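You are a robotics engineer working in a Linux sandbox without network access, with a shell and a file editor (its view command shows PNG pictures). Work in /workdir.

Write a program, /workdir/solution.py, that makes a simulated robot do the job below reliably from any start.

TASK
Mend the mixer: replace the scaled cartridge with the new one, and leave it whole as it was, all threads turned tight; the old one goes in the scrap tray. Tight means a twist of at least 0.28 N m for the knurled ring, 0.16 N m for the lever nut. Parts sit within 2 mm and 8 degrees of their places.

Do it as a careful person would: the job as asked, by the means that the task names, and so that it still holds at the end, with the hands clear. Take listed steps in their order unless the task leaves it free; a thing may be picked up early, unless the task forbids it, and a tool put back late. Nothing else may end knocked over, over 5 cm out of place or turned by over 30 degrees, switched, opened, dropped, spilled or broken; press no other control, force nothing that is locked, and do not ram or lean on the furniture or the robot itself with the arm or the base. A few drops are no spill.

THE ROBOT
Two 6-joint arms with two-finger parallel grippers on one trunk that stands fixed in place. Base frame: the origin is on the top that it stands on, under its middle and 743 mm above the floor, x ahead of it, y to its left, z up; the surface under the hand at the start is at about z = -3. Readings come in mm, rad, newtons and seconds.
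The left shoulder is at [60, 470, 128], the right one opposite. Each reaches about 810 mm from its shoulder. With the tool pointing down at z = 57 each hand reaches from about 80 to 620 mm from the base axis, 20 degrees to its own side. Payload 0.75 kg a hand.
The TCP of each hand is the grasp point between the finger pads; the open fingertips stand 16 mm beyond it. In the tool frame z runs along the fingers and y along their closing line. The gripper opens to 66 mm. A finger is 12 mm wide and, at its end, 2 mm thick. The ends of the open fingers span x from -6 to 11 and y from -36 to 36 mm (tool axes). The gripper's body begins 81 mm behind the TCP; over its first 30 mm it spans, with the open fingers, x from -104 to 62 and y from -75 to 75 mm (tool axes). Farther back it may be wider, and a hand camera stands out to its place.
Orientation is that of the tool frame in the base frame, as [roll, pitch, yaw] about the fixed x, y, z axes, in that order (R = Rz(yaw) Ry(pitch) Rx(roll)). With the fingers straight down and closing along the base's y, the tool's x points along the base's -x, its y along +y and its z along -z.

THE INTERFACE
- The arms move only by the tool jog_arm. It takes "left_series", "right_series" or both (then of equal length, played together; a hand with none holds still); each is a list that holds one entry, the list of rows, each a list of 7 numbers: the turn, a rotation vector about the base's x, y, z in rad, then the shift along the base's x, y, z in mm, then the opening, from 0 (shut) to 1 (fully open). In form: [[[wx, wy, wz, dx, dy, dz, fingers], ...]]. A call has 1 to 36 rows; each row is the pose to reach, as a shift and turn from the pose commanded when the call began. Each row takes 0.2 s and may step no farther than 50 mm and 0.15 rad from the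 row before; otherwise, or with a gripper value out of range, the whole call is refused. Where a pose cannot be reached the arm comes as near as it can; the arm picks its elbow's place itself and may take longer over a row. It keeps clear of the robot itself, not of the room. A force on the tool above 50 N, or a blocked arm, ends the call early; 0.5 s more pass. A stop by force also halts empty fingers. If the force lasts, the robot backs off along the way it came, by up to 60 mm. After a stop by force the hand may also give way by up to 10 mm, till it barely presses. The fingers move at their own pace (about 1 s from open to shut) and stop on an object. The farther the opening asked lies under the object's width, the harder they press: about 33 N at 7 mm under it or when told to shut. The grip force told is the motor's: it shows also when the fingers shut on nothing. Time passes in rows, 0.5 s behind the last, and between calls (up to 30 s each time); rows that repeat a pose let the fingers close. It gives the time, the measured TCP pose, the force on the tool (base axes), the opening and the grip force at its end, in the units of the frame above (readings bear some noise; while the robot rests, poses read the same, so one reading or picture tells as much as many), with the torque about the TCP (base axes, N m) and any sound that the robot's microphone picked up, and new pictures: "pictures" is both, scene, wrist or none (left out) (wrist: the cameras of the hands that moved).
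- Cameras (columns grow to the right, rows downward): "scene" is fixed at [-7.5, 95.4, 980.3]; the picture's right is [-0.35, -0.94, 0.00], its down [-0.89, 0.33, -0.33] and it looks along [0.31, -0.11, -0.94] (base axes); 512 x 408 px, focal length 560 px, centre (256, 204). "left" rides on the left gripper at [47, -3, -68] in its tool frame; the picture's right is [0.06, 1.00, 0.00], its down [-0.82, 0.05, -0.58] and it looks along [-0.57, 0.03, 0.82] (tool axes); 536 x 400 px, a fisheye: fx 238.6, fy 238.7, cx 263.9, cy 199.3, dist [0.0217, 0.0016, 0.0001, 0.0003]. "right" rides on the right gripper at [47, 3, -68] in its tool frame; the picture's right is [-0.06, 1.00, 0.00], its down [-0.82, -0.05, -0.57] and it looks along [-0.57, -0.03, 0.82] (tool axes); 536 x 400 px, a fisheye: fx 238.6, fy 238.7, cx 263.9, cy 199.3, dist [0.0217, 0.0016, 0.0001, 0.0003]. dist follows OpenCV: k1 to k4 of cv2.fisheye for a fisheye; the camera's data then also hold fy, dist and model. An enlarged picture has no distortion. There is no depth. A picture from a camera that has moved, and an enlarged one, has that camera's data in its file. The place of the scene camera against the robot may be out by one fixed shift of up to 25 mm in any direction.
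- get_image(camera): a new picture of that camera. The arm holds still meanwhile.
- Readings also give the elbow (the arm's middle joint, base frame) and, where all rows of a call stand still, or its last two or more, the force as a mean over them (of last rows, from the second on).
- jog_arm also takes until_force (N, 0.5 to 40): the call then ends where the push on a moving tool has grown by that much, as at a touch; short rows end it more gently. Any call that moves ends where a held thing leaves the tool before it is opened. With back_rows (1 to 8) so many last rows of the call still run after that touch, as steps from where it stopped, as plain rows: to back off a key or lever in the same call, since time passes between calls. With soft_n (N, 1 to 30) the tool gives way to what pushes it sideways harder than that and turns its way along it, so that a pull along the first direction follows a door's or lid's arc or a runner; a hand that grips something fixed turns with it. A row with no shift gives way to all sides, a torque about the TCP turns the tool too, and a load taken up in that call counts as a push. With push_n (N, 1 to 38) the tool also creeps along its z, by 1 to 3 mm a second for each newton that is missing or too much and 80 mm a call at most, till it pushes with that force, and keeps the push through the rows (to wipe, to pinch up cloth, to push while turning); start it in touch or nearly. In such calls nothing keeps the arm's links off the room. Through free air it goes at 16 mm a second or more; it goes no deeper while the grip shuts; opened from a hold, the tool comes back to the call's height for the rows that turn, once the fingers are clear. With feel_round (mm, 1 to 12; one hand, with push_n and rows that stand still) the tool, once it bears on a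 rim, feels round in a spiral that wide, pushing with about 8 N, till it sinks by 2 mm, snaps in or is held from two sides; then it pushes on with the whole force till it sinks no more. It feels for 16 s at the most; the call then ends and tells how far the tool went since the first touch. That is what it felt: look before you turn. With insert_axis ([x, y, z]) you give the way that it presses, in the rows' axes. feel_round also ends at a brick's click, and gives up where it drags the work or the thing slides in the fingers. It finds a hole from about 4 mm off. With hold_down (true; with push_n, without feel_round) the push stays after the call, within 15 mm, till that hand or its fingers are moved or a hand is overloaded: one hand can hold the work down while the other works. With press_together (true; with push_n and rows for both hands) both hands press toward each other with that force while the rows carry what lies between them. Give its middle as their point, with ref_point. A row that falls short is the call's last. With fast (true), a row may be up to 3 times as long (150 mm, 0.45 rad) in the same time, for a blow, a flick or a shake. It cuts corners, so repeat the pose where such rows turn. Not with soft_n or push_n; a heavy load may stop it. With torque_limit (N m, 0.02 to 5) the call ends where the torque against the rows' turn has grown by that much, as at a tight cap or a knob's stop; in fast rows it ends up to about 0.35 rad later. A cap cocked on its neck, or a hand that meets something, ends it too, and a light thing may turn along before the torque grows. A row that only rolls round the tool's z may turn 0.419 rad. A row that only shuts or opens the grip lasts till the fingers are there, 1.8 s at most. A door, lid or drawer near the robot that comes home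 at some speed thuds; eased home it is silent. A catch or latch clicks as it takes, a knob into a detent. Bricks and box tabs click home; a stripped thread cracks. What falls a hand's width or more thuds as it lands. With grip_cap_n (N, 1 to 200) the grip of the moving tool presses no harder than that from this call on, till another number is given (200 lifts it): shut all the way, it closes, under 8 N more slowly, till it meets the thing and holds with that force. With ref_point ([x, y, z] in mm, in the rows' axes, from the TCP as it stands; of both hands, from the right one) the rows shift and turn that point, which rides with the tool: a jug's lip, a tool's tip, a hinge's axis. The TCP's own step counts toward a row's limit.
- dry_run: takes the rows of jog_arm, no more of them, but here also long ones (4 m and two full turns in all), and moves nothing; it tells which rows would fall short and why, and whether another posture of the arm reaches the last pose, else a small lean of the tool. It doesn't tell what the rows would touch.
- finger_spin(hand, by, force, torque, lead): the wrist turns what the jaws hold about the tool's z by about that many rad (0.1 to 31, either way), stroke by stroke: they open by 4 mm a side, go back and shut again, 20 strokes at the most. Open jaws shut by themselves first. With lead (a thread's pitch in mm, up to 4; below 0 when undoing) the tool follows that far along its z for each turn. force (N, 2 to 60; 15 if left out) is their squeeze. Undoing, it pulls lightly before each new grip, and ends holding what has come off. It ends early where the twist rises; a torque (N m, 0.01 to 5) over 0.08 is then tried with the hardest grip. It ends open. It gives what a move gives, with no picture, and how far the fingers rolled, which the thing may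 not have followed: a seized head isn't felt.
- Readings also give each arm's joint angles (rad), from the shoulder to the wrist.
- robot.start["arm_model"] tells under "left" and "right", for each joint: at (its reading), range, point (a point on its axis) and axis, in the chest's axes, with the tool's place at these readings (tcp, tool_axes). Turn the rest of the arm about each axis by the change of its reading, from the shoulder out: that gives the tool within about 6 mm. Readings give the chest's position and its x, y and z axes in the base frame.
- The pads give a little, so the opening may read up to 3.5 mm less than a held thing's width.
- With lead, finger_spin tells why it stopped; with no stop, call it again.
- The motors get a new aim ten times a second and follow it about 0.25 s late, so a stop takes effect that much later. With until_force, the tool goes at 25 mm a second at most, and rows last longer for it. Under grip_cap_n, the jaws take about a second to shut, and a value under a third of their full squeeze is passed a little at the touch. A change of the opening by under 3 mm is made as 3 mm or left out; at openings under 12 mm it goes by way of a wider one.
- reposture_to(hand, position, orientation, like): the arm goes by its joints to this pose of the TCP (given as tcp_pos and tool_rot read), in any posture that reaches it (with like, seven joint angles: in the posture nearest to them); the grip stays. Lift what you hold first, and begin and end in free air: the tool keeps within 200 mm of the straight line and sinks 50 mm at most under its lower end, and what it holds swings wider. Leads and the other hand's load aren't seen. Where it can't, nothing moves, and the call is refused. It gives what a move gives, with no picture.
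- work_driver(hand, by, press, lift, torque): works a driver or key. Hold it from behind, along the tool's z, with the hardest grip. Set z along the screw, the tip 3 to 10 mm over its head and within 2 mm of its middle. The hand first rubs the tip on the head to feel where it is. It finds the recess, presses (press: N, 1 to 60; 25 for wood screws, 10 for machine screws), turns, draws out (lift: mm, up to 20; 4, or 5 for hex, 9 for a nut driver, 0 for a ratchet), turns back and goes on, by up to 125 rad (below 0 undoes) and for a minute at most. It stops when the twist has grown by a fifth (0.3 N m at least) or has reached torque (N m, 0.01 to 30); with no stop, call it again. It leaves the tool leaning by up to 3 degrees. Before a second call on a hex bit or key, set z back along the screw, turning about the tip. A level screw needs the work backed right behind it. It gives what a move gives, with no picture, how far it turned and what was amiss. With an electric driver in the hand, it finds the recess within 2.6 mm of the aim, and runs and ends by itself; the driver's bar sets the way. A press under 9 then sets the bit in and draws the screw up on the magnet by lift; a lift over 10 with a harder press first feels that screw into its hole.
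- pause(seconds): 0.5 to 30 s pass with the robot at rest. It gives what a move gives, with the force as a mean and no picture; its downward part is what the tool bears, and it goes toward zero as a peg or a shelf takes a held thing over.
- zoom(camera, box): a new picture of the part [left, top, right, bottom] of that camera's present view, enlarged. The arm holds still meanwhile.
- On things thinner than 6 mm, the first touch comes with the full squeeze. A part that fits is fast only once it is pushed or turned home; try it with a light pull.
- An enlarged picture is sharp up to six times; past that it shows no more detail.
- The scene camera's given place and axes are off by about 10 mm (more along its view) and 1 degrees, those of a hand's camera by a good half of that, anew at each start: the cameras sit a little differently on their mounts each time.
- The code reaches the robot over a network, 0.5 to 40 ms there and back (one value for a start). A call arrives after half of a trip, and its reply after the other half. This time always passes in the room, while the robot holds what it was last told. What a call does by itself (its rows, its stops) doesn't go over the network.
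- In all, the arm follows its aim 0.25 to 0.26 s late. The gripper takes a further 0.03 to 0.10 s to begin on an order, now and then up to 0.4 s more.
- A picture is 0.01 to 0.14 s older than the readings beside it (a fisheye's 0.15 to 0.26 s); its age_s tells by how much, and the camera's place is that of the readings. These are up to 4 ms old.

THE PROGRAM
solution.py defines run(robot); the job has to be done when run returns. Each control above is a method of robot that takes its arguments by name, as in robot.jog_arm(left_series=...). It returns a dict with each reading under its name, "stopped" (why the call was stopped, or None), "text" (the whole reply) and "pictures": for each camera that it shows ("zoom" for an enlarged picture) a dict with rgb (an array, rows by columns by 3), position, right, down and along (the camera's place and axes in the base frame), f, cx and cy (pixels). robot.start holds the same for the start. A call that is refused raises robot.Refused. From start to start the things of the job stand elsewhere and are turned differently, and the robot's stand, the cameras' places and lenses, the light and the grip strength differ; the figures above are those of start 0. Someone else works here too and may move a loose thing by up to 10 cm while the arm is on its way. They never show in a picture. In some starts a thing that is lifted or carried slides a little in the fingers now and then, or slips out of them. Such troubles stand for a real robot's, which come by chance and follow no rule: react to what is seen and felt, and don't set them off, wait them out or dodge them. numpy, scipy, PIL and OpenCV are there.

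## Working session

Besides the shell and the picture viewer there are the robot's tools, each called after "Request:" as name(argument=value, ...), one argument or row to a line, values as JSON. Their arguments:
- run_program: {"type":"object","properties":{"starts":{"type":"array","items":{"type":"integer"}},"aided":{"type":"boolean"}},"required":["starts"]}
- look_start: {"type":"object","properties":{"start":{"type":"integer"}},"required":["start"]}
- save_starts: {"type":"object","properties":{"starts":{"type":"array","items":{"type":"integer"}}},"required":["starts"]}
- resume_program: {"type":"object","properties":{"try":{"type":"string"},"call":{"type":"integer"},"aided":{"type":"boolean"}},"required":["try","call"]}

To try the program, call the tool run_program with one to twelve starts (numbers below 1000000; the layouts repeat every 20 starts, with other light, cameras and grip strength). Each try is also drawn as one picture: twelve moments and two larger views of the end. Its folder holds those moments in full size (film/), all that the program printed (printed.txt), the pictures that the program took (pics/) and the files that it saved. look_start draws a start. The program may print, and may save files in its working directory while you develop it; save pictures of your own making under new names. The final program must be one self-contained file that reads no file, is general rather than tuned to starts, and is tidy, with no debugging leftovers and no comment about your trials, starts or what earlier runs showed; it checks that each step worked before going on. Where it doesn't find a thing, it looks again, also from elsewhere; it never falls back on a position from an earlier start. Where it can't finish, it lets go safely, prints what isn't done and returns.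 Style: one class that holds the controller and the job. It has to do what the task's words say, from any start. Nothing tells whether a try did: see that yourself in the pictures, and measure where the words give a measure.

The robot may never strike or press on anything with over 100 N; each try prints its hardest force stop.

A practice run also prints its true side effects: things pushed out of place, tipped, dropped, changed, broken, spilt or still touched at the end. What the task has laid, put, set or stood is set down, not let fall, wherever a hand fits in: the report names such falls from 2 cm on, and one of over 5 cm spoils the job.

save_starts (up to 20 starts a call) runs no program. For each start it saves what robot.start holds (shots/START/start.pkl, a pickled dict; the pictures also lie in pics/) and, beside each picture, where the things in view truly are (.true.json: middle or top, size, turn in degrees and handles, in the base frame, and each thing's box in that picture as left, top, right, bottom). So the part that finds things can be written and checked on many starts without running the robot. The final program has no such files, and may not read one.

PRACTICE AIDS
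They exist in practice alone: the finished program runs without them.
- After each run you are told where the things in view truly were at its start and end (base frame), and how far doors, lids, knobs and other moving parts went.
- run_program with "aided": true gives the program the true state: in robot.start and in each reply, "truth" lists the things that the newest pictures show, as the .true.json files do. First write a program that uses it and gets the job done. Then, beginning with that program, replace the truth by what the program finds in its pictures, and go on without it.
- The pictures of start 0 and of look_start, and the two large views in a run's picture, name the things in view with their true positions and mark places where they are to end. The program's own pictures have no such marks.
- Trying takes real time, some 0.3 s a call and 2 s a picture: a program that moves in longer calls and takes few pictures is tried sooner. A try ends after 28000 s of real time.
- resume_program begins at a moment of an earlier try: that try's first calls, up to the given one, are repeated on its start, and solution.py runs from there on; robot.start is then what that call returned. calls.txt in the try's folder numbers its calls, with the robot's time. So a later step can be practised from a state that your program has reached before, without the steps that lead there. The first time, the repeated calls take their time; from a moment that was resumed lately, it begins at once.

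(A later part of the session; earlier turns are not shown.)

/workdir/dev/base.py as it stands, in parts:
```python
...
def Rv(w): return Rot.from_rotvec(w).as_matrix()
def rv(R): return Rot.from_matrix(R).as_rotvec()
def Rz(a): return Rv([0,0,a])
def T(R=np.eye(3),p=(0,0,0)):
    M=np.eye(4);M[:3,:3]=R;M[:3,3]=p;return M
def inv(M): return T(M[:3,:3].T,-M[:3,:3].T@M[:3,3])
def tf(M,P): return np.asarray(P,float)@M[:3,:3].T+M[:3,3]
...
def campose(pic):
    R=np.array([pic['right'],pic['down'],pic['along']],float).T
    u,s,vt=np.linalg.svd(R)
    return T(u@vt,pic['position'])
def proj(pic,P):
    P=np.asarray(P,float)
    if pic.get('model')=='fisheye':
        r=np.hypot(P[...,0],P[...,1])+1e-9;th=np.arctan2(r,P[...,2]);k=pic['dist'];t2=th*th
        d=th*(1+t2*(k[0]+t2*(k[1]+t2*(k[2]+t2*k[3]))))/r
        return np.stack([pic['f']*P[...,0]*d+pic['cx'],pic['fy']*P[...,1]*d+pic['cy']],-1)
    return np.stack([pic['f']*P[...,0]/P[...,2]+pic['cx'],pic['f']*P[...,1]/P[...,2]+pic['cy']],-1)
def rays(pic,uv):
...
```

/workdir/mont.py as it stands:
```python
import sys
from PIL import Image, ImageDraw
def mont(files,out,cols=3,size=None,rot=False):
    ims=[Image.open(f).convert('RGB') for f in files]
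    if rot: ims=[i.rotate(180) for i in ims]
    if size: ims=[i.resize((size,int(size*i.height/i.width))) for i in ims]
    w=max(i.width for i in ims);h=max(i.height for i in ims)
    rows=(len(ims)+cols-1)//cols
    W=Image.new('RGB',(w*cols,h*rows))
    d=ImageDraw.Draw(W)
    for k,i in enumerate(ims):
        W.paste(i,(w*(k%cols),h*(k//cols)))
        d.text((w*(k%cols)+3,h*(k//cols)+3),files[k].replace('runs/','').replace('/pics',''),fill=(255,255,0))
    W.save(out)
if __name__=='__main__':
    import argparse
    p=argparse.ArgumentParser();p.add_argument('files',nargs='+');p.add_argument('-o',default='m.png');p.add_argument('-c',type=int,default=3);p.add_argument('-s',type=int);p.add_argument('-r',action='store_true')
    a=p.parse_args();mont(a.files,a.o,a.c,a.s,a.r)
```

Request:
run_program(
  starts=[0,6],
  aided=true,
)

```text
start 0: the program ran to its end; ended at 79 s after 82 calls; force stops 0; side effects: none; picture: runs/004_start0/film.png
truly, at the start (base frame, mm): new cartridge middle [203.0, -136.0, 41.0], turned -110.0 degrees; mixer lever middle [250.0, 59.0, 138.0], turned -93.0 degrees; dome cover middle [282.0, 57.0, 116.0], turned -93.0 degrees; lever nut middle [282.0, 57.0, 151.0], turned -93.0 degrees; scrap tray top [331.0, -168.0, 1.0], turned -111.0 degrees; scrap tray middle [331.0, -168.0, 12.0], turned -111.0 degrees; leaflet middle [606.0, 2.0, 130.0], turned -98.0 degrees
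truly, at the end (base frame, mm): new cartridge middle [203.0, -136.0, 41.0], turned -110.0 degrees; mixer lever middle [250.0, 59.0, 138.0], turned -93.0 degrees; dome cover middle [282.0, 57.0, 116.0], turned -93.0 degrees; lever nut middle [282.0, 57.0, 151.0], turned -93.0 degrees; scrap tray top [331.0, -168.0, 1.0], turned -111.0 degrees; scrap tray middle [331.0, -168.0, 12.0], turned -111.0 degrees; leaflet middle [606.0, 2.0, 130.0], turned -98.0 degrees
2.19 times; it has an f, cx and cy of its own (536, 536, 3)
3.1443657875061035
89.36403298377991

start 6: the program ran to its end; ended at 83 s after 82 calls; force stops 0; side effects: none; picture: runs/004_start6/film.png
truly, at the start (base frame, mm): new cartridge middle [172.0, -131.0, 41.0], turned -110.0 degrees; mixer lever middle [202.0, 122.0, 139.0], turned -83.0 degrees; dome cover middle [235.0, 126.0, 117.0], turned -83.0 degrees; lever nut middle [235.0, 126.0, 152.0], turned -83.0 degrees; scrap tray top [335.0, -112.0, 2.0], turned -92.0 degrees; scrap tray middle [335.0, -112.0, 13.0], turned -92.0 degrees; leaflet middle [552.0, 114.0, 131.0], turned -81.0 degrees
truly, at the end (base frame, mm): new cartridge middle [172.0, -131.0, 41.0], turned -110.0 degrees; mixer lever middle [202.0, 122.0, 139.0], turned -83.0 degrees; dome cover middle [235.0, 126.0, 117.0], turned -83.0 degrees; lever nut middle [235.0, 126.0, 152.0], turned -83.0 degrees; scrap tray top [335.0, -112.0, 2.0], turned -92.0 degrees; scrap tray middle [335.0, -112.0, 13.0], turned -92.0 degrees; leaflet middle [552.0, 114.0, 131.0], turned -81.0 degrees
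2.19 times; it has an f, cx and cy of its own (536, 536, 3)
3.200463056564331
92.1307725906372
```

```bash
cd /workdir; ls runs/004_start0/pics | grep png | tr '\n' ' '; cd runs/004_start0/pics; python3 /workdir/mont.py $(ls *zoom.png | sed -n '1,4p;6p;10p;42p;43p') -c 4 -o /workdir/m.png
```

```text
000_left.png 000_right.png 000_scene.png 002_zoom.png 003_zoom.png 004_zoom.png 005_zoom.png 006_zoom.png 007_left.png 008_zoom.png 009_left.png 010_zoom.png 011_left.png 013_zoom.png 014_left.png 015_zoom.png 016_left.png 017_zoom.png 018_left.png 020_zoom.png 021_left.png 022_zoom.png 023_left.png 025_zoom.png 026_left.png 027_zoom.png 028_left.png 030_zoom.png 031_left.png 032_zoom.png 033_left.png 034_zoom.png 035_left.png 037_zoom.png 038_left.png 039_zoom.png 040_left.png 041_zoom.png 042_left.png 044_zoom.png 045_left.png 046_zoom.png 047_left.png 048_zoom.png 049_left.png 051_zoom.png 052_left.png 053_zoom.png 054_left.png 055_zoom.png 056_left.png 058_zoom.png 059_left.png 060_zoom.png 061_left.png 062_zoom.png 063_left.png 065_zoom.png 066_left.png 067_zoom.png 068_left.png 069_zoom.png 070_left.png 072_zoom.png 073_left.png 074_zoom.png 075_left.png 076_zoom.png 077_left.png 079_zoom.png 080_left.png 081_zoom.png 082_left.png 083_zoom.png 084_left.png 086_zoom.png 087_left.png 088_zoom.png 089_left.png 090_zoom.png 091_left.png 093_zoom.png 094_left.png 095_zoom.png 
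```

View /workdir/m.png

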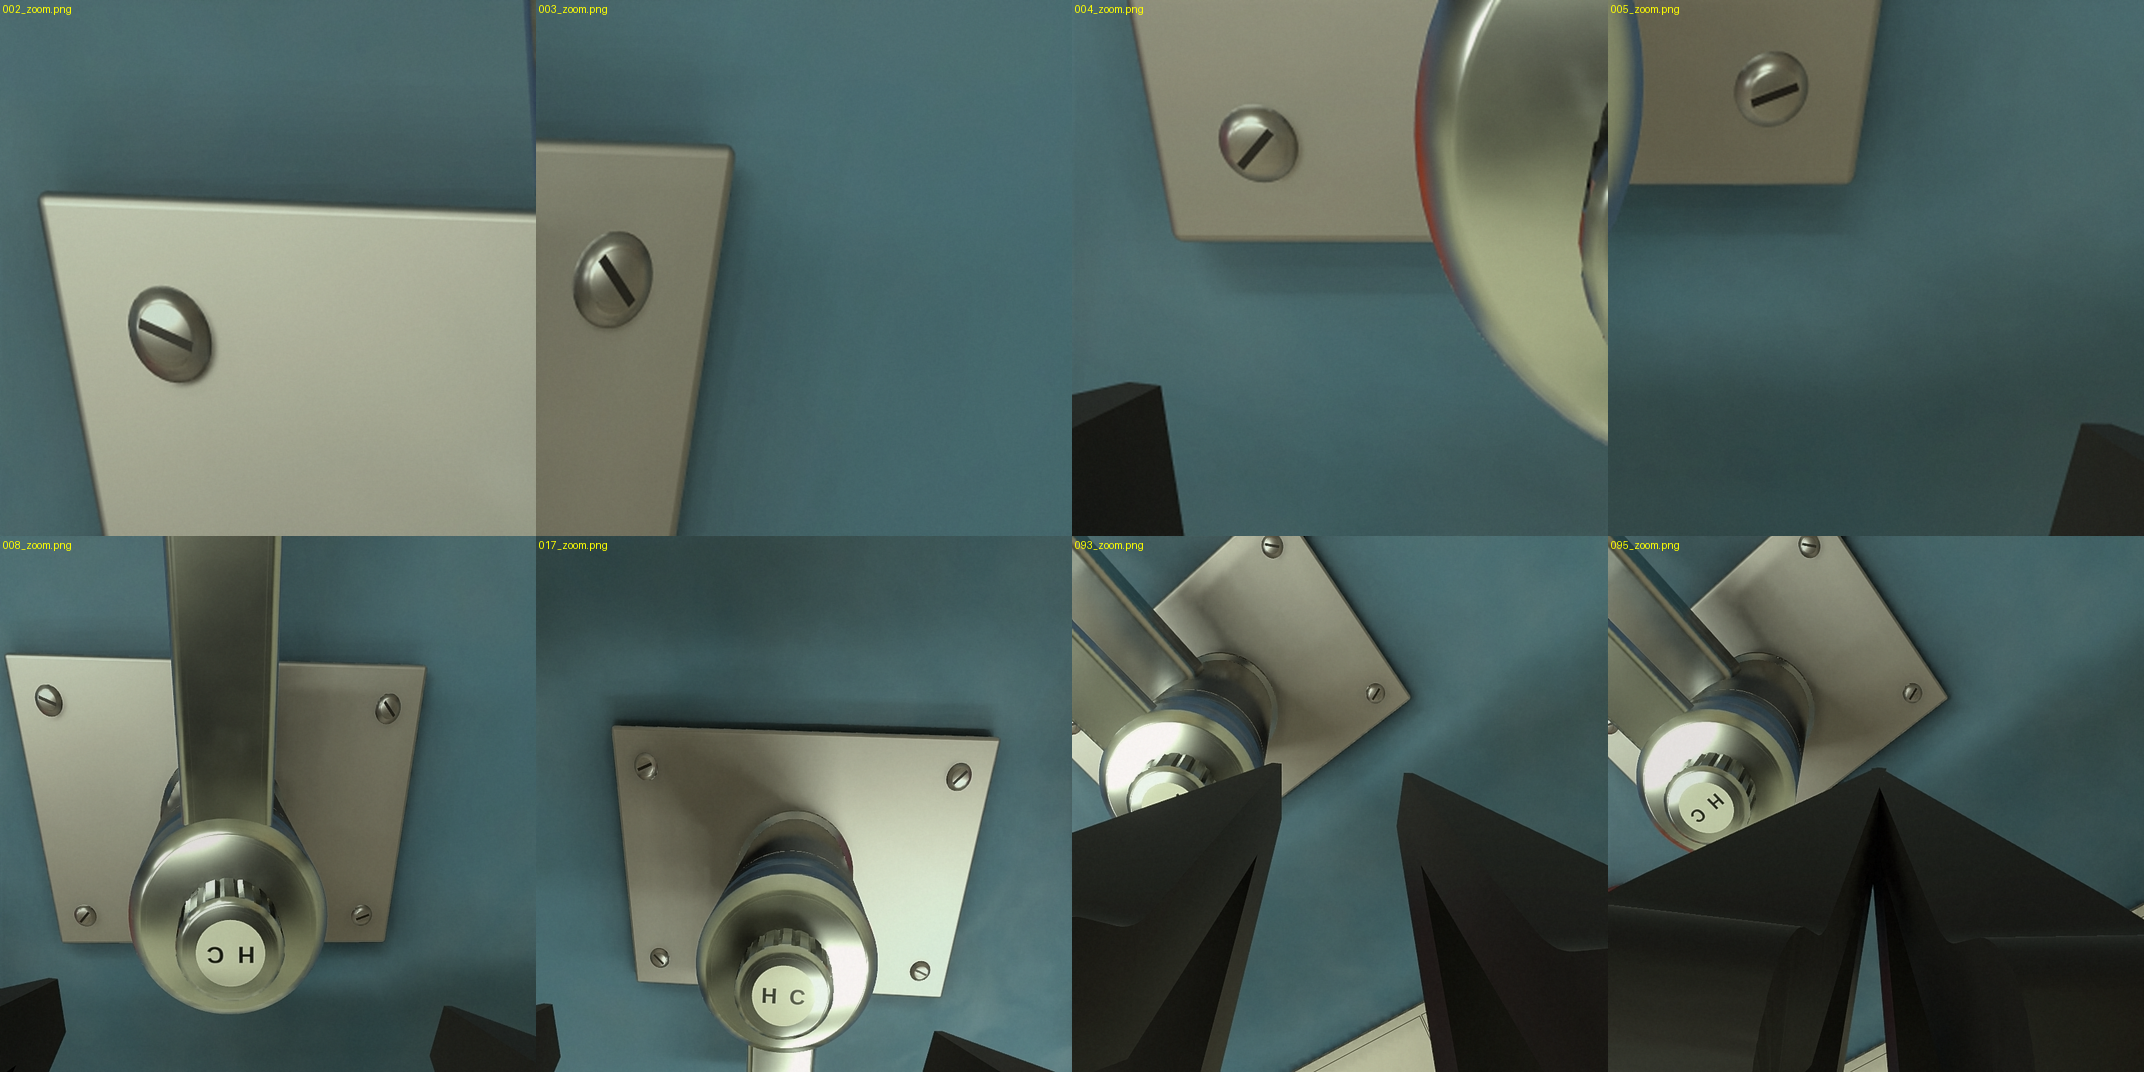

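```bash
cd /workdir; cat > dev/vis.py <<'E'
from base import *
import cv2
from scipy.optimize import least_squares
def perturb(M,x): return M@T(Rv(np.asarray(x[:3])/100),x[3:6])
def sample(img,uv):
    uv=np.asarray(uv,np.float32)
    return cv2.remap(img,uv[...,0]-0.5,uv[...,1]-0.5,cv2.INTER_LINEAR,borderMode=cv2.BORDER_CONSTANT,borderValue=np.nan)
def blue(pic,k=1.0,sig=0.8):
    a=pic['rgb'].astype(np.float32)
    return cv2.GaussianBlur(a[...,2]-k*a[...,0],(0,0),sig)
def edges(img,uv,nrm,reach,sign=1):
    s=np.arange(-reach,reach+.01,.5)
    t=np.stack([-nrm[:,1],nrm[:,0]],-1)
    prof=np.mean([sample(img,uv[:,None]+nrm[:,None]*s[None,:,None]+t[:,None]*o) for o in(-2,-1,0,1,2)],0)
    g=sign*(prof[:,2:]-prof[:,:-2]);bad=np.isnan(g).any(1);g=np.nan_to_num(g)
    i=np.clip(g.argmax(1),1,g.shape[1]-2);k=np.arange(len(g))
    a,b,c=g[k,i-1],g[k,i],g[k,i+1]
    off=s[i+1]+.5*np.clip(.5*(a-c)/np.minimum(a-2*b+c,-1e-6),-1,1)
    return off,np.where(bad,0,b)
def plate_outline(eye,hx,hy,H=8,r=1.,n=30):
    P=[];D=[]
    for ax,sg in((0,1),(0,-1),(1,1),(1,-1)):
        half=(hx,hy)[ax];o=(hy,hx)[ax]
        best=None
        for z in(H-r,r):
            c=np.array([half-r,z]);e=np.array([sg*eye[ax],eye[2]]);v=c-e;v/=np.linalg.norm(v)
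            q=c+r*np.array([-v[1],v[0]]);sl=(q[0]-e[0])/(e[1]-q[1])
            if best is None or sl>best[0]: best=(sl,q)
        p=np.zeros((n,3));p[:,ax]=sg*best[1][0];p[:,2]=best[1][1];p[:,1-ax]=np.linspace(-o+4,o-4,n)
        d=np.zeros((n,3));d[:,ax]=sg
        P.append(p);D.append(d)
    return np.concatenate(P),np.concatenate(D)
def hidden(eye,P):
    t=np.linspace(0.0,1,40)[:,None,None]
    Q=P+(eye-P)*t*(165/(eye[2]))
    body=(np.hypot(Q[...,0],Q[...,1])<28)&(Q[...,2]<152)
    sp=(Q[...,0]<0)&(Q[...,0]>-130)&(abs(Q[...,1])<17)&(Q[...,2]>40)&(Q[...,2]<152)
    return (body|sp).any(0)
def fit_plate(pic,M,hx,hy,reaches=(30,12,5,3),H=8,r=1,free=False):
    """M: plate in camera frame"""
    img=blue(pic)
    for reach in reaches:
        eye=inv(M)[:3,3]
        P,D=plate_outline(eye,hx,hy,H,r);k=~hidden(eye,P);P=P[k];D=D[k]
        uv=proj(pic,tf(M,P));tg=proj(pic,tf(M,P+np.cross(D,[0,0,1])))-uv
        n=np.stack([-tg[:,1],tg[:,0]],-1);n/=np.linalg.norm(n,axis=1,keepdims=True)
        n*=np.sign(((proj(pic,tf(M,P+D))-uv)*n).sum(1))[:,None]
        off,st=edges(img,uv,n,reach)
        k=st>0.3*np.percentile(st,70);P=P[k];n=n[k];q=uv[k]+n*off[k,None];D=D[k]
        f=lambda x:((proj(pic,tf(perturb(M,x),P))-q)*n).sum(1)
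        s=least_squares(f,np.zeros(6),loss='soft_l1' if reach>10 else 'cauchy',f_scale=max(.3,reach/12))
        M=perturb(M,s.x)
    return M,s.fun,(P,D,q,n)
E
cat > dev/t1.py <<'E'
from vis import *
import sys
data=pickle.load(open('../runs/004_start0/data.pkl','rb'))
W=T(Rz(np.radians(-3)),[282,57,-3])
import matplotlib
E
cd dev; cat > t1.py <<'E'
from vis import *
data=pickle.load(open('../runs/004_start0/data.pkl','rb'))
W=T(Rz(np.radians(-3)),[282,57,-3])
ims=[]
for d in data[:34:4]:
    pic=d['wide'];M0=inv(campose(pic))@W
    M,res,_=fit_plate(pic,M0,55,70,(14,8,4,2))
    pic=d['zoom']
    M,res,(P,D,q,n)=fit_plate(pic,M,55,70,(12,5,3))
    print(len(res),np.median(abs(res)).round(2),(campose(pic)@M)[:3,3],np.degrees(rv((campose(pic)@M)[:3,:3])))
    im=pic['rgb'].copy()
    for a,b in zip(q,proj(pic,tf(M,P))):
        cv2.circle(im,tuple(map(int,a)),2,(255,0,0),-1);cv2.circle(im,tuple(map(int,b)),1,(0,255,0),-1)
    ims.append(im)
cv2.imwrite('../m.png',np.vstack([np.hstack(ims[i:i+3]) for i in(0,3)])[...,::-1])
E
python3 t1.py
```

```text
45 1.07 [271.34  63.97  -2.12] [-22.64   5.79  -0.09]
84 0.09 [273.42  50.31  31.96] [ 1.53  1.82 -0.41]
35 0.64 [270.09  72.49  32.38] [-15.68  21.82  -1.19]
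27 0.07 [267.65  33.11  42.46] [12.02  0.92 -1.1 ]
67 0.05 [273.7   45.08  -1.68] [-2.9   1.23 -0.32]
48 0.07 [272.28  58.39 -13.2 ] [-3.36  1.1  -0.62]
57 0.08 [273.23  51.37  -2.32] [-3.85  4.17 -0.77]
63 0.04 [272.2   51.29 -11.8 ] [-2.15  1.39  0.21]
60 0.07 [274.86  50.41  -0.14] [-3.02  1.46  0.1 ]
```

View /workdir/m.png

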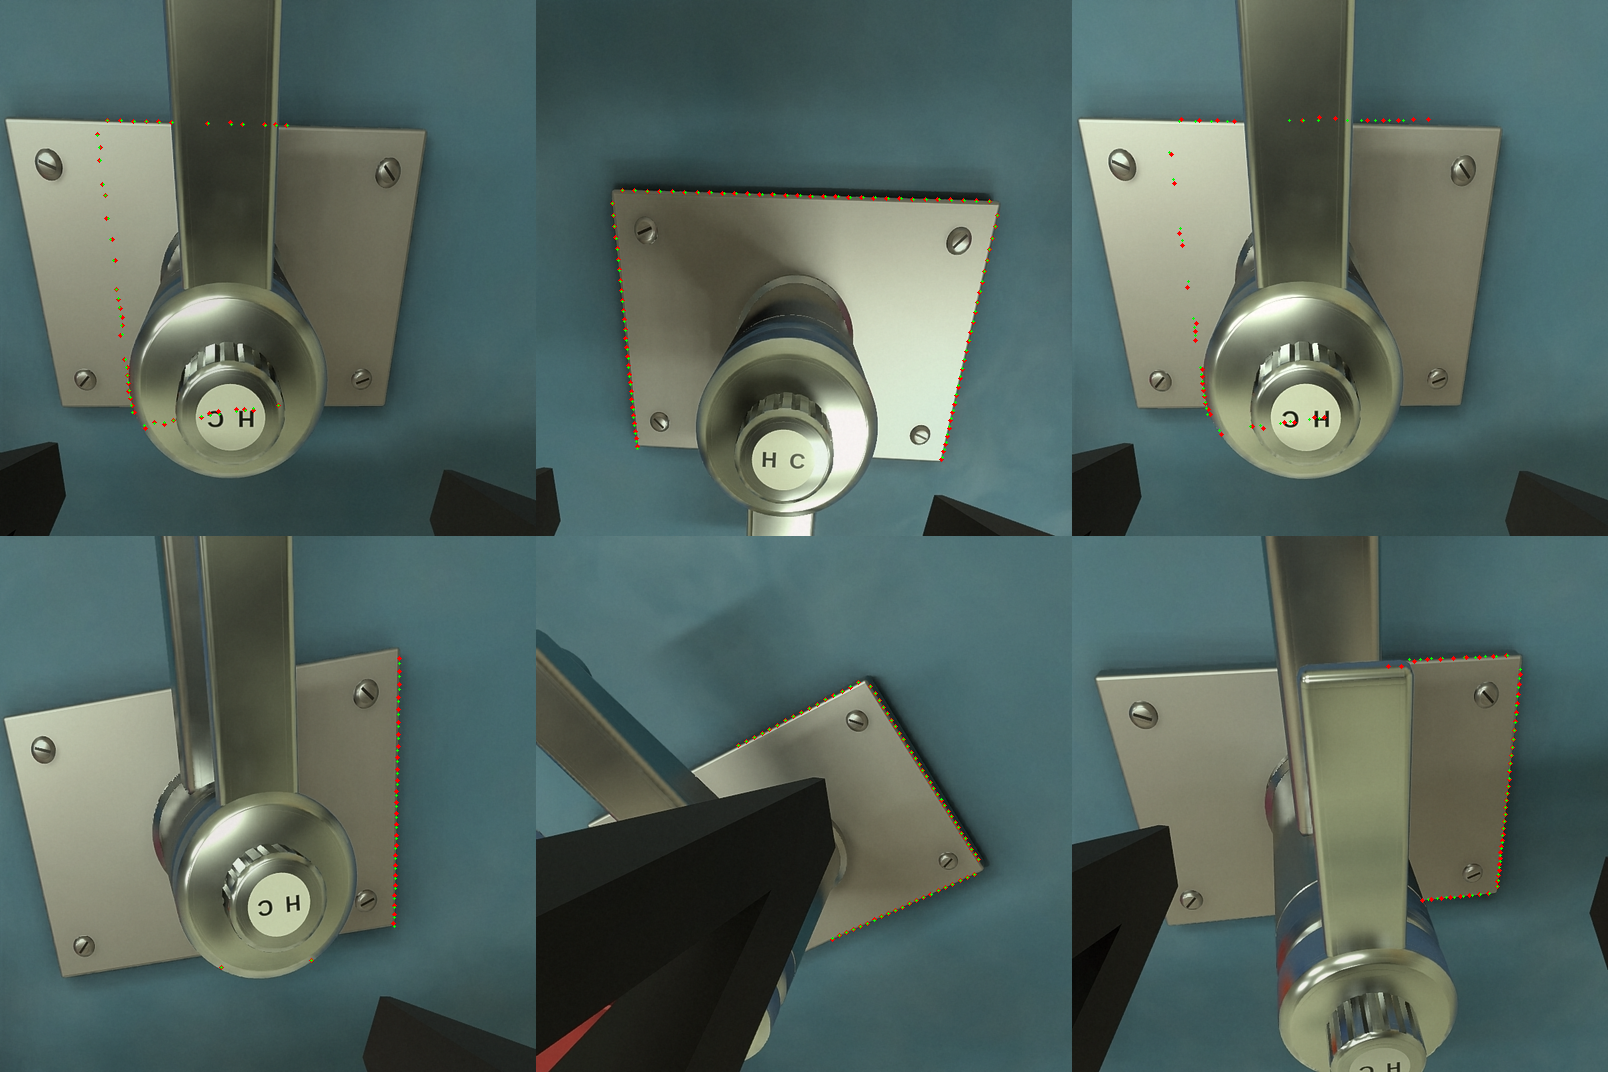

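```bash
cd /workdir/dev; cat > t1.py <<'E'
from vis import *
data=pickle.load(open('../runs/004_start0/data.pkl','rb'))
W=T(Rz(np.radians(-3)),[282,57,-3])
# hand-read points in the two clear views: corners and screws
pts={0:([[6,119],[425,131],[385,406],[63,406]],[[48.5,164],[388,172],[361,379],[85,380]]),
     4:([[998-536,204],[612-536,190],[637-536,447],[941-536,460]],[[959-536,241],[646-536,231],[659-536,422],[920-536,435]])}
for k,(c,s) in pts.items():
    pic=data[k]['zoom'];C=campose(pic)
    for z in (3,5,8):
      for nm,uv in(('c',c),('s',s)):
        v=rays(pic,uv)@C[:3,:3].T;P=C[:3,3]+v*((z-C[2,3])/v[:,2])[:,None]
        if z==5: print(k,nm,np.linalg.norm(P-np.roll(P,1,0),axis=1),P.mean(0))
def res(x):
    o=[]
    for j,(k,(c,s)) in enumerate(pts.items()):
        pic=data[k]['zoom'];M=perturb(inv(campose(pic))@W,x[3+6*j:9+6*j])
        sg=np.array([[-1,-1],[-1,1],[1,1],[1,-1]]) if k==0 else np.array([[1,-1],[1,1],[-1,1],[-1,-1]])
        Pc=np.c_[sg*[x[0],80],[8]*4];Ps=np.c_[sg*x[1:3],[10]*4]
        o+=[proj(pic,tf(M,Pc))-c,proj(pic,tf(M,Ps))-s]
    return np.ravel(o)
s=least_squares(res,np.r_[60,48,68,np.zeros(12)]);print(s.x,s.fun)
E
python3 t1.py
```

```text
0 c [109.67 159.06 106.78 158.21] [271.06  40.79   5.  ]
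0 s [ 83.41 133.53  80.84 131.98] [271.26  40.86   5.  ]
4 c [109.6  157.25 109.47 159.94] [273.26  49.61   5.  ]
4 s [ 83.64 132.    81.94 133.61] [273.27  49.79   5.  ]
[ 54.79  41.28  66.54  -5.     1.69   4.79  -9.77 -16.28  -2.79  -1.58   4.25   4.24  -8.71  -7.64  -2.67] [ 0.03 -0.04  0.38 -0.46 -0.88 -0.64 -0.55  0.16  0.39  0.41 -0.46  0.19  1.02  0.71 -0.08 -0.37  0.36 -0.55  0.41  0.63 -0.57 -0.67 -0.65  0.13 -0.16  0.37 -0.04 -0.6   0.18  1.08  0.3  -0.36]
```

```bash
cd /workdir/dev; cat >> vis.py <<'E'

def normals(pic,M,P,Tg,Out):
    uv=proj(pic,tf(M,P));tg=proj(pic,tf(M,P+Tg*.1))-uv
    n=np.stack([-tg[:,1],tg[:,0]],-1);n/=np.linalg.norm(n,axis=1,keepdims=True)+1e-12
    return uv,n*np.sign(((proj(pic,tf(M,P+Out*.1))-uv)*n).sum(1))[:,None]
SCREWS=np.array([[x,y,10.5] for x in(-41,41) for y in(-66,66)])
def slots(pic,M,reach=2.5,S=SCREWS):
    """centres of the screw slots"""
    g=pic['rgb'].astype(np.float32).mean(2);out=[]
    s=np.arange(-8,8.01,.2);X,Y=np.meshgrid(s,s)
    for i,c in enumerate(S):
        if hidden(inv(M)[:3,3],c[None])[0]: continue
        p=sample(g,proj(pic,tf(M,c+np.stack([X,Y,0*X],-1))))
        if np.isnan(p).any(): continue
        p=np.log(p+8)
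        best=(0,)
        k=np.arange(-4.4,4.41,.2);x,y=np.meshgrid(k,k)
        for a in np.radians(np.arange(0,180,7.5)):
            u=x*np.cos(a)+y*np.sin(a);v=-x*np.sin(a)+y*np.cos(a)
            t=-(np.clip((3.2-abs(u))/.3+.5,0,1)*np.clip((.6-abs(v))/.3+.5,0,1)).astype(np.float32)
            m=(np.clip((4.0-abs(u))/.3+.5,0,1)*np.clip((1.4-abs(v))/.3+.5,0,1)).astype(np.float32)
            t=(t-(t*m).sum()/m.sum())*m;t/=np.linalg.norm(t)
            num=cv2.matchTemplate(p,t,cv2.TM_CCORR)
            var=cv2.matchTemplate(p*p,m,cv2.TM_CCORR)-cv2.matchTemplate(p,m,cv2.TM_CCORR)**2/m.sum()
            r=num/np.sqrt(np.maximum(var,0)+1)
            r=r[1:-1,1:-1];j=np.unravel_index(r.argmax(),r.shape)
            if r[j]>best[0] and 0<j[0]<len(r)-1 and 0<j[1]<len(r)-1:
                d=[.5*(a_-c_)/(a_-2*r[j]+c_) for a_,c_ in((r[j[0],j[1]-1],r[j[0],j[1]+1]),(r[j[0]-1,j[1]],r[j[0]+1,j[1]]))]
                best=(r[j],(np.array(j[::-1])+d-(len(r)-1)/2)*.2)
        if best[0]>.65: out.append((i,proj(pic,tf(M,c+[*best[1],0])),best[0]))
    return out
def fit_plate(pic,M,reaches=(12,5,2,1),hx=55,hy=80,H=8,r=1,coarse=True,use=True):
    M0=M;scale=pic['f']/np.linalg.norm(M[:3,3])
    a=pic['rgb'].astype(np.float32);img=blue(pic)
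    if coarse:
        eye=inv(M)[:3,3];P,D=plate_outline(eye,hx,hy,H,r);k=~hidden(eye,P);P=P[k];D=D[k]
        b=cv2.GaussianBlur((a[...,2]-a[...,0])/(a[...,2]+a[...,0]+30),(0,0),1.5*scale)
        I=tf(M,P-2.5*D);O=tf(M,P+2.5*D);best=(-1e9,)
        for rz in np.radians([-3,0,3]):
          W=np.radians([[x,y,0] for x in np.arange(-7,7.1,.5) for y in np.arange(-7,7.1,.5)])
          R=Rv(M[:3,3]/np.linalg.norm(M[:3,3])*rz)@Rv(W)
          sc=np.nan_to_num(np.clip(sample(b,proj(pic,np.einsum('nij,pj->npi',R,O)))-sample(b,proj(pic,np.einsum('nij,pj->npi',R,I))),-.15,.15)).sum(1)
          if sc.max()>best[0]: best=(sc.max(),R[sc.argmax()])
        M=T(best[1])@M
    M0=M;S=[]
    for reach in reaches:
        eye=inv(M)[:3,3]
        P,D=plate_outline(eye,hx,hy,H,r);k=~hidden(eye,P);P=P[k];D=D[k]
        ins=sample(a,proj(pic,tf(M,P-5*D))[None])[0];kk=np.nanmedian(ins[:,2]/(ins[:,0]+1))
        img=blue(pic,kk)
        uv,n=normals(pic,M,P,np.cross(D,[0,0,1]),D)
        off,st=edges(img,uv,n,max(2,reach*scale))
        k=st>0.3*np.percentile(st,70);P=P[k];n=n[k];q=uv[k]+n*off[k,None];D=D[k]
        if reach<3 and use and not S: S=slots(pic,M)
        def f(x):
            Mx=perturb(M,x);e=inv(M0)@Mx
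            o=[((proj(pic,tf(Mx,P))-q)*n).sum(1)/scale,rv(e[:3,:3])*reach*.5,e[:3,3]*reach*.002]
            for i,u,_ in S: o+=[(proj(pic,tf(Mx,SCREWS[i]))-u)/scale]*15
            return np.concatenate(o)
        s=least_squares(f,np.zeros(6),loss='cauchy',f_scale=reach/6)
        M=perturb(M,s.x)
    return M,s.fun[:len(P)],(P,D,q,n,S)
E
cat > t1.py <<'E'
from vis import *
import sys
out={}
for run,W in (('004_start0',T(Rz(np.radians(-3)),[282,57,-3])),('004_start6',T(Rz(np.radians(7)),[235,126,-2]))):
  data=pickle.load(open(f'../runs/{run}/data.pkl','rb'));ims=[];out[run]=[]
  for d in data[:34]:
    pic=d['zoom'];M0=inv(campose(pic))@W
    M,res,(P,D,q,n,S)=fit_plate(pic,M0,(6,3,1.5,1))
    E=campose(pic)@M@inv(W)
    print(len(res),len(S),np.median(abs(res)).round(2),(campose(pic)@M)[:3,3],np.degrees(rv(E[:3,:3])),'cam err',(W@inv(M))[:3,3]-pic['position'])
    out[run].append(dict(M=M,P=P,D=D,q=q,n=n,S=S,pic={k:v for k,v in pic.items() if k!='rgb'},r=d['r'],cmd=d['cmd'],W=W))
    im=pic['rgb'].copy()
    for a,b in zip(q,proj(pic,tf(M,P))):
        cv2.circle(im,tuple(map(int,a)),2,(255,0,0),-1);cv2.circle(im,tuple(map(int,b)),1,(0,255,0),-1)
    for i,u,_ in S: cv2.circle(im,tuple(map(int,u)),2,(255,255,0),-1)
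    ims.append(im)
pickle.dump(out,open('fits.pkl','wb'))
ims=ims[::4]
cv2.imwrite('../m.png',cv2.resize(np.vstack([np.hstack(ims[i:i+4]) for i in(0,4)])[...,::-1],None,fx=.7,fy=.7,interpolation=cv2.INTER_AREA))
E
python3 t1.py
```

```text
83 3 0.16 [271.28  41.6   -2.37] [-3.55  1.82  2.59] cam err [ 2.25  0.18 -1.54]
68 2 0.17 [268.66  43.46  -1.83] [-3.03  2.69  2.56] cam err [ 2.12  0.16 -0.35]
66 2 0.16 [267.91  46.16   2.47] [-6.44  1.42  2.5 ] cam err [  9.08 -21.12  -0.23]
85 2 0.19 [271.44  48.29   0.67] [2.95 0.39 2.38] cam err [10.82 21.26 -6.05]
91 2 0.07 [275.83  49.68  -2.55] [-1.48  2.    2.66] cam err [-3.5  -2.32  1.41]
84 2 0.13 [276.69  48.65  -0.5 ] [-6.72  0.06  3.  ] cam err [  2.84 -26.34  -7.39]
90 3 0.14 [275.36  49.02  -1.24] [1.83 0.78 2.82] cam err [ 3.36 14.44 -1.43]
72 2 0.19 [267.98  46.18   2.47] [-6.24  0.96  2.53] cam err [ 11.22 -19.96  -0.62]
83 3 0.15 [271.54  42.    -2.11] [-3.58  1.69  2.59] cam err [ 2.66 -0.36 -1.67]
54 1 0.04 [274.66  42.6   -2.25] [-3.33  2.95  2.39] cam err [-7.83 -0.06 -4.03]
57 2 0.03 [271.12  42.87  -3.06] [-3.56  3.1   2.82] cam err [-6.34 -0.24 -5.91]
57 2 0.08 [268.46  44.34  18.86] [-2.26 16.54  2.33] cam err [-66.56   4.63 -42.69]
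88 2 0.06 [273.41  37.43  -0.39] [-3.6   2.23  2.12] cam err [-4.83  0.5  -5.33]
55 2 0.2 [277.32  46.56 -12.23] [-2.88  1.52  3.41] cam err [1.26 3.78 9.29]
83 3 0.06 [271.63  41.27  -3.22] [-3.01  1.79  1.94] cam err [ 0.56 -0.4  -0.08]
56 2 0.06 [271.06  44.82  -3.54] [-1.79  2.11  2.81] cam err [4.02 6.75 0.21]
66 2 0.06 [275.23  33.56  -3.95] [-4.53  2.09  2.43] cam err [ 1.92 -0.79 12.75]
82 3 0.16 [270.76  43.62  -4.47] [-3.06  2.25  2.41] cam err [ 1.08  1.34 -0.19]
67 2 0.11 [278.53  35.97 -22.28] [-0.02 -2.76  4.49] cam err [37.19 30.36 25.18]
91 4 0.12 [266.04  46.52  -7.74] [-2.79  2.94  2.07] cam err [ 0.78 -0.64  0.07]
62 4 0.09 [269.61  46.85  -6.37] [-2.75  2.56  2.7 ] cam err [ 0.58  2.81 -1.7 ]
34 1 0.03 [297.97  25.63 -54.11] [ 5.7  -3.99  5.32] cam err [28.83 77.93 38.06]
65 2 0.06 [283.19  37.08  -2.22] [-3.03  1.59  3.01] cam err [-0.61  8.74  5.72]
73 2 0.16 [273.29  38.36   0.98] [-2.77  2.77  2.22] cam err [-4.68  4.04 -2.46]
60 2 0.15 [278.98  43.12 -18.75] [-0.11 -3.48  3.13] cam err [30.5  18.75 22.11]
72 1 0.13 [283.02  39.38   9.64] [-4.38  3.06  2.74] cam err [-7.39 -1.34 -1.64]
53 2 0.05 [288.45  31.9  -39.8 ] [ 6.25 -8.42  6.94] cam err [79.37 79.38 25.35]
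65 1 0.2 [281.3   39.82   1.97] [-3.24 -8.31  3.43] cam err [53.52  2.3   8.84]
65 2 0.14 [280.29  37.33 -29.16] [ 0.83 -5.84  4.98] cam err [53.99 35.18 35.61]
59 2 0.1 [268.46  39.09   9.7 ] [-8.44  3.86  2.39] cam err [ -5.09 -30.76   0.09]
74 4 0.69 [265.85  42.83  -4.56] [-3.03  2.54  2.06] cam err [ 3.5  -0.31  0.83]
81 2 0.05 [271.21  41.93  -2.11] [-3.01  2.26  2.73] cam err [ 1.09  2.55 -1.19]
60 2 0.12 [274.61  43.04   2.75] [-2.09  3.94  3.14] cam err [-7.05  6.25 -5.7 ]
61 1 0.13 [270.49  41.17   0.62] [-3.3   2.87  2.49] cam err [-1.26 -1.65 -0.4 ]
85 3 0.17 [246.34 117.22   2.71] [-0.5  -2.88 -2.28] cam err [ 3.    4.24 -2.1 ]
55 2 0.16 [239.98 117.31   4.87] [-0.56  1.27 -1.8 ] cam err [-12.21   4.39  -7.64]
72 1 0.17 [235.77 121.68   4.93] [-0.84 -4.09 -2.14] cam err [17.15  0.17 -6.03]
84 1 0.2 [236.93 128.3    3.12] [-2.37  1.46 -1.58] cam err [ -9.96 -13.27  -3.2 ]
86 1 0.07 [240.89 132.72   2.05] [-0.63 -1.5  -2.1 ] cam err [ 1.28 -8.1  -5.2 ]
84 1 0.24 [247.89 132.07   3.34] [-4.33 -4.65 -1.97] cam err [ 10.77 -25.43 -11.65]
97 4 0.09 [240.36 132.6    2.17] [-1.56 -1.37 -2.23] cam err [  1.29 -12.46  -5.24]
72 1 0.14 [235.76 121.39   5.63] [-1.65 -4.2  -2.29] cam err [17.46 -3.24 -6.34]
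83 3 0.15 [245.96 117.58   2.53] [-1.16 -0.84 -2.65] cam err [-6.64  0.3  -3.84]
68 1 0.05 [250.06 121.29   2.12] [-0.07 -2.11 -2.26] cam err [-3.52  2.94 -2.83]
56 1 0.04 [250.43 118.13   4.49] [-0.13 -0.24 -2.27] cam err [-12.06   4.65  -6.34]
64 1 0.11 [239.17 117.89   1.71] [  1.04 -17.45  -2.25] cam err [90.7  13.2   0.65]
62 1 0.05 [249.95 114.79   0.82] [-0.55 -3.75 -1.12] cam err [ 8.35  7.54 -1.94]
89 4 0.17 [246.92 114.34   5.36] [-0.51 -1.56 -2.57] cam err [-4.8   3.9  -4.04]
91 3 0.12 [250.28 116.73   2.48] [-0.87 -0.11 -1.91] cam err [-13.7    1.13  -4.72]
84 3 0.12 [243.76 115.41   2.43] [-0.5  -2.39 -2.32] cam err [ 2.64  5.46 -1.6 ]
64 1 0.04 [244.2  115.99   3.26] [-0.17 -1.97 -1.92] cam err [-1.36  5.72 -1.54]
88 4 0.18 [247.29 115.08   3.6 ] [-0.48 -0.96 -2.41] cam err [-6.22  4.66 -4.31]
63 2 0.08 [248.51 110.34  -4.91] [-0.2  -3.55 -1.76] cam err [ 4.04 10.06 12.18]
88 4 0.28 [243.18 112.17   4.52] [-0.46 -1.25 -2.23] cam err [-0.11  6.8  -4.23]
56 2 0.23 [251.47 112.67  -3.21] [-1.53 -5.09 -2.52] cam err [10.49  1.28  9.16]
61 2 0.13 [255.97 114.34 -10.91] [ 0.12 -8.63 -1.34] cam err [25.33  9.59 26.38]
65 1 0.15 [249.58 123.03  -6.  ] [  5.92 -11.94  -0.7 ] cam err [50.92 35.37  5.61]
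94 3 0.09 [249.6  120.29   1.93] [-0.93 -1.27 -2.  ] cam err [-6.99 -0.73 -3.38]
56 2 0.46 [245.17 115.05  10.24] [-2.96  1.14 -2.77] cam err [-18.57 -10.85 -12.24]
73 1 0.16 [242.44 126.36   2.65] [  2.23 -10.43  -2.38] cam err [37.06 10.23 -9.31]
66 2 0.07 [250.17 109.21 -12.41] [ 4.03 -7.27 -0.51] cam err [29.1  41.   15.73]
69 1 0.13 [245.06 124.57  -0.16] [ 1.64 -9.36 -2.13] cam err [34.37  8.84 -0.09]
63 2 0.05 [251.04 109.22  -9.15] [ 1.43 -6.11 -1.22] cam err [16.78 21.98 19.58]
74 1 0.16 [243.69 118.19   3.5 ] [ 0.39 -2.11 -1.82] cam err [ 2.19  8.6  -4.1 ]
91 4 0.15 [245.45 113.33   5.25] [-0.86 -1.2  -2.23] cam err [-4.    2.64 -4.34]
54 1 0.05 [247.31 116.21   2.47] [-0.73 -0.5  -2.28] cam err [-8.26  4.49 -4.59]
72 2 0.07 [246.17 118.52   1.15] [ 0.35 -1.86 -2.19] cam err [-2.74  7.56 -1.86]
99 3 0.14 [243.72 118.14   0.8 ] [-2.29 -3.28 -2.17] cam err [ 9.39 -5.51 -1.65]
```

View /workdir/m.png

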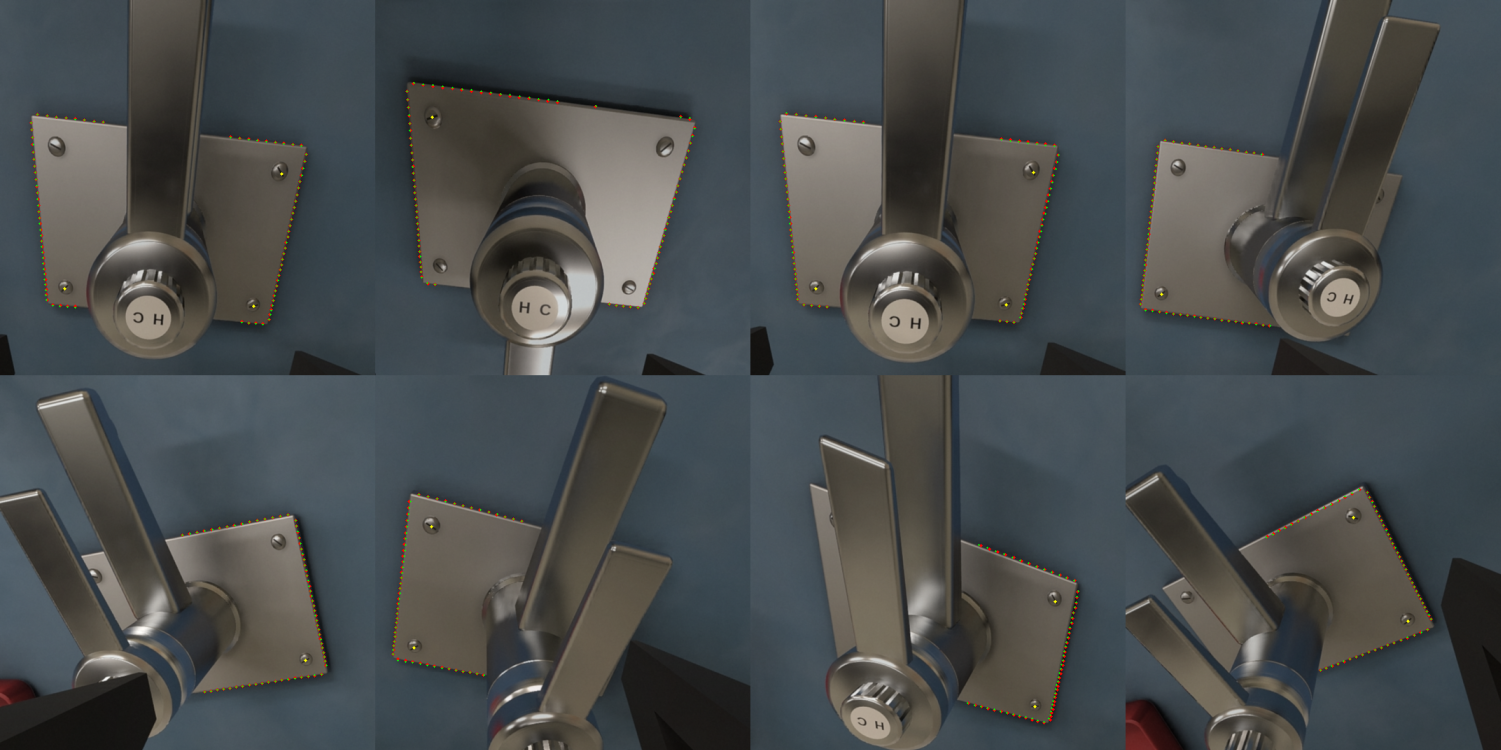

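```bash
cd /workdir/dev; cat > t2.py <<'E'
from vis import *
out=pickle.load(open('fits.pkl','rb'));rows=[]
for run in out:
  data=pickle.load(open(f'../runs/{run}/data.pkl','rb'))
  for j in (0,4,13,19):
    pic=data[j]['zoom'];M=out[run][j]['M'];row=[]
    s=np.arange(-16,16,.2);X,Y=np.meshgrid(s,s)
    for c in SCREWS:
        row.append(np.nan_to_num(sample(pic['rgb'].astype(np.float32),proj(pic,tf(M,c+np.stack([X,Y,0*X],-1))))))
    rows.append(np.hstack(row))
cv2.imwrite('../m.png',np.clip(np.hstack([np.vstack(rows[:4]),np.vstack(rows[4:])])*1.3,0,255)[...,::-1])
E
python3 t2.py
```

```text
[ WARN:0@0.132] global loadsave.cpp:1063 imwrite_ Unsupported depth image for selected encoder is fallbacked to CV_8U.
```

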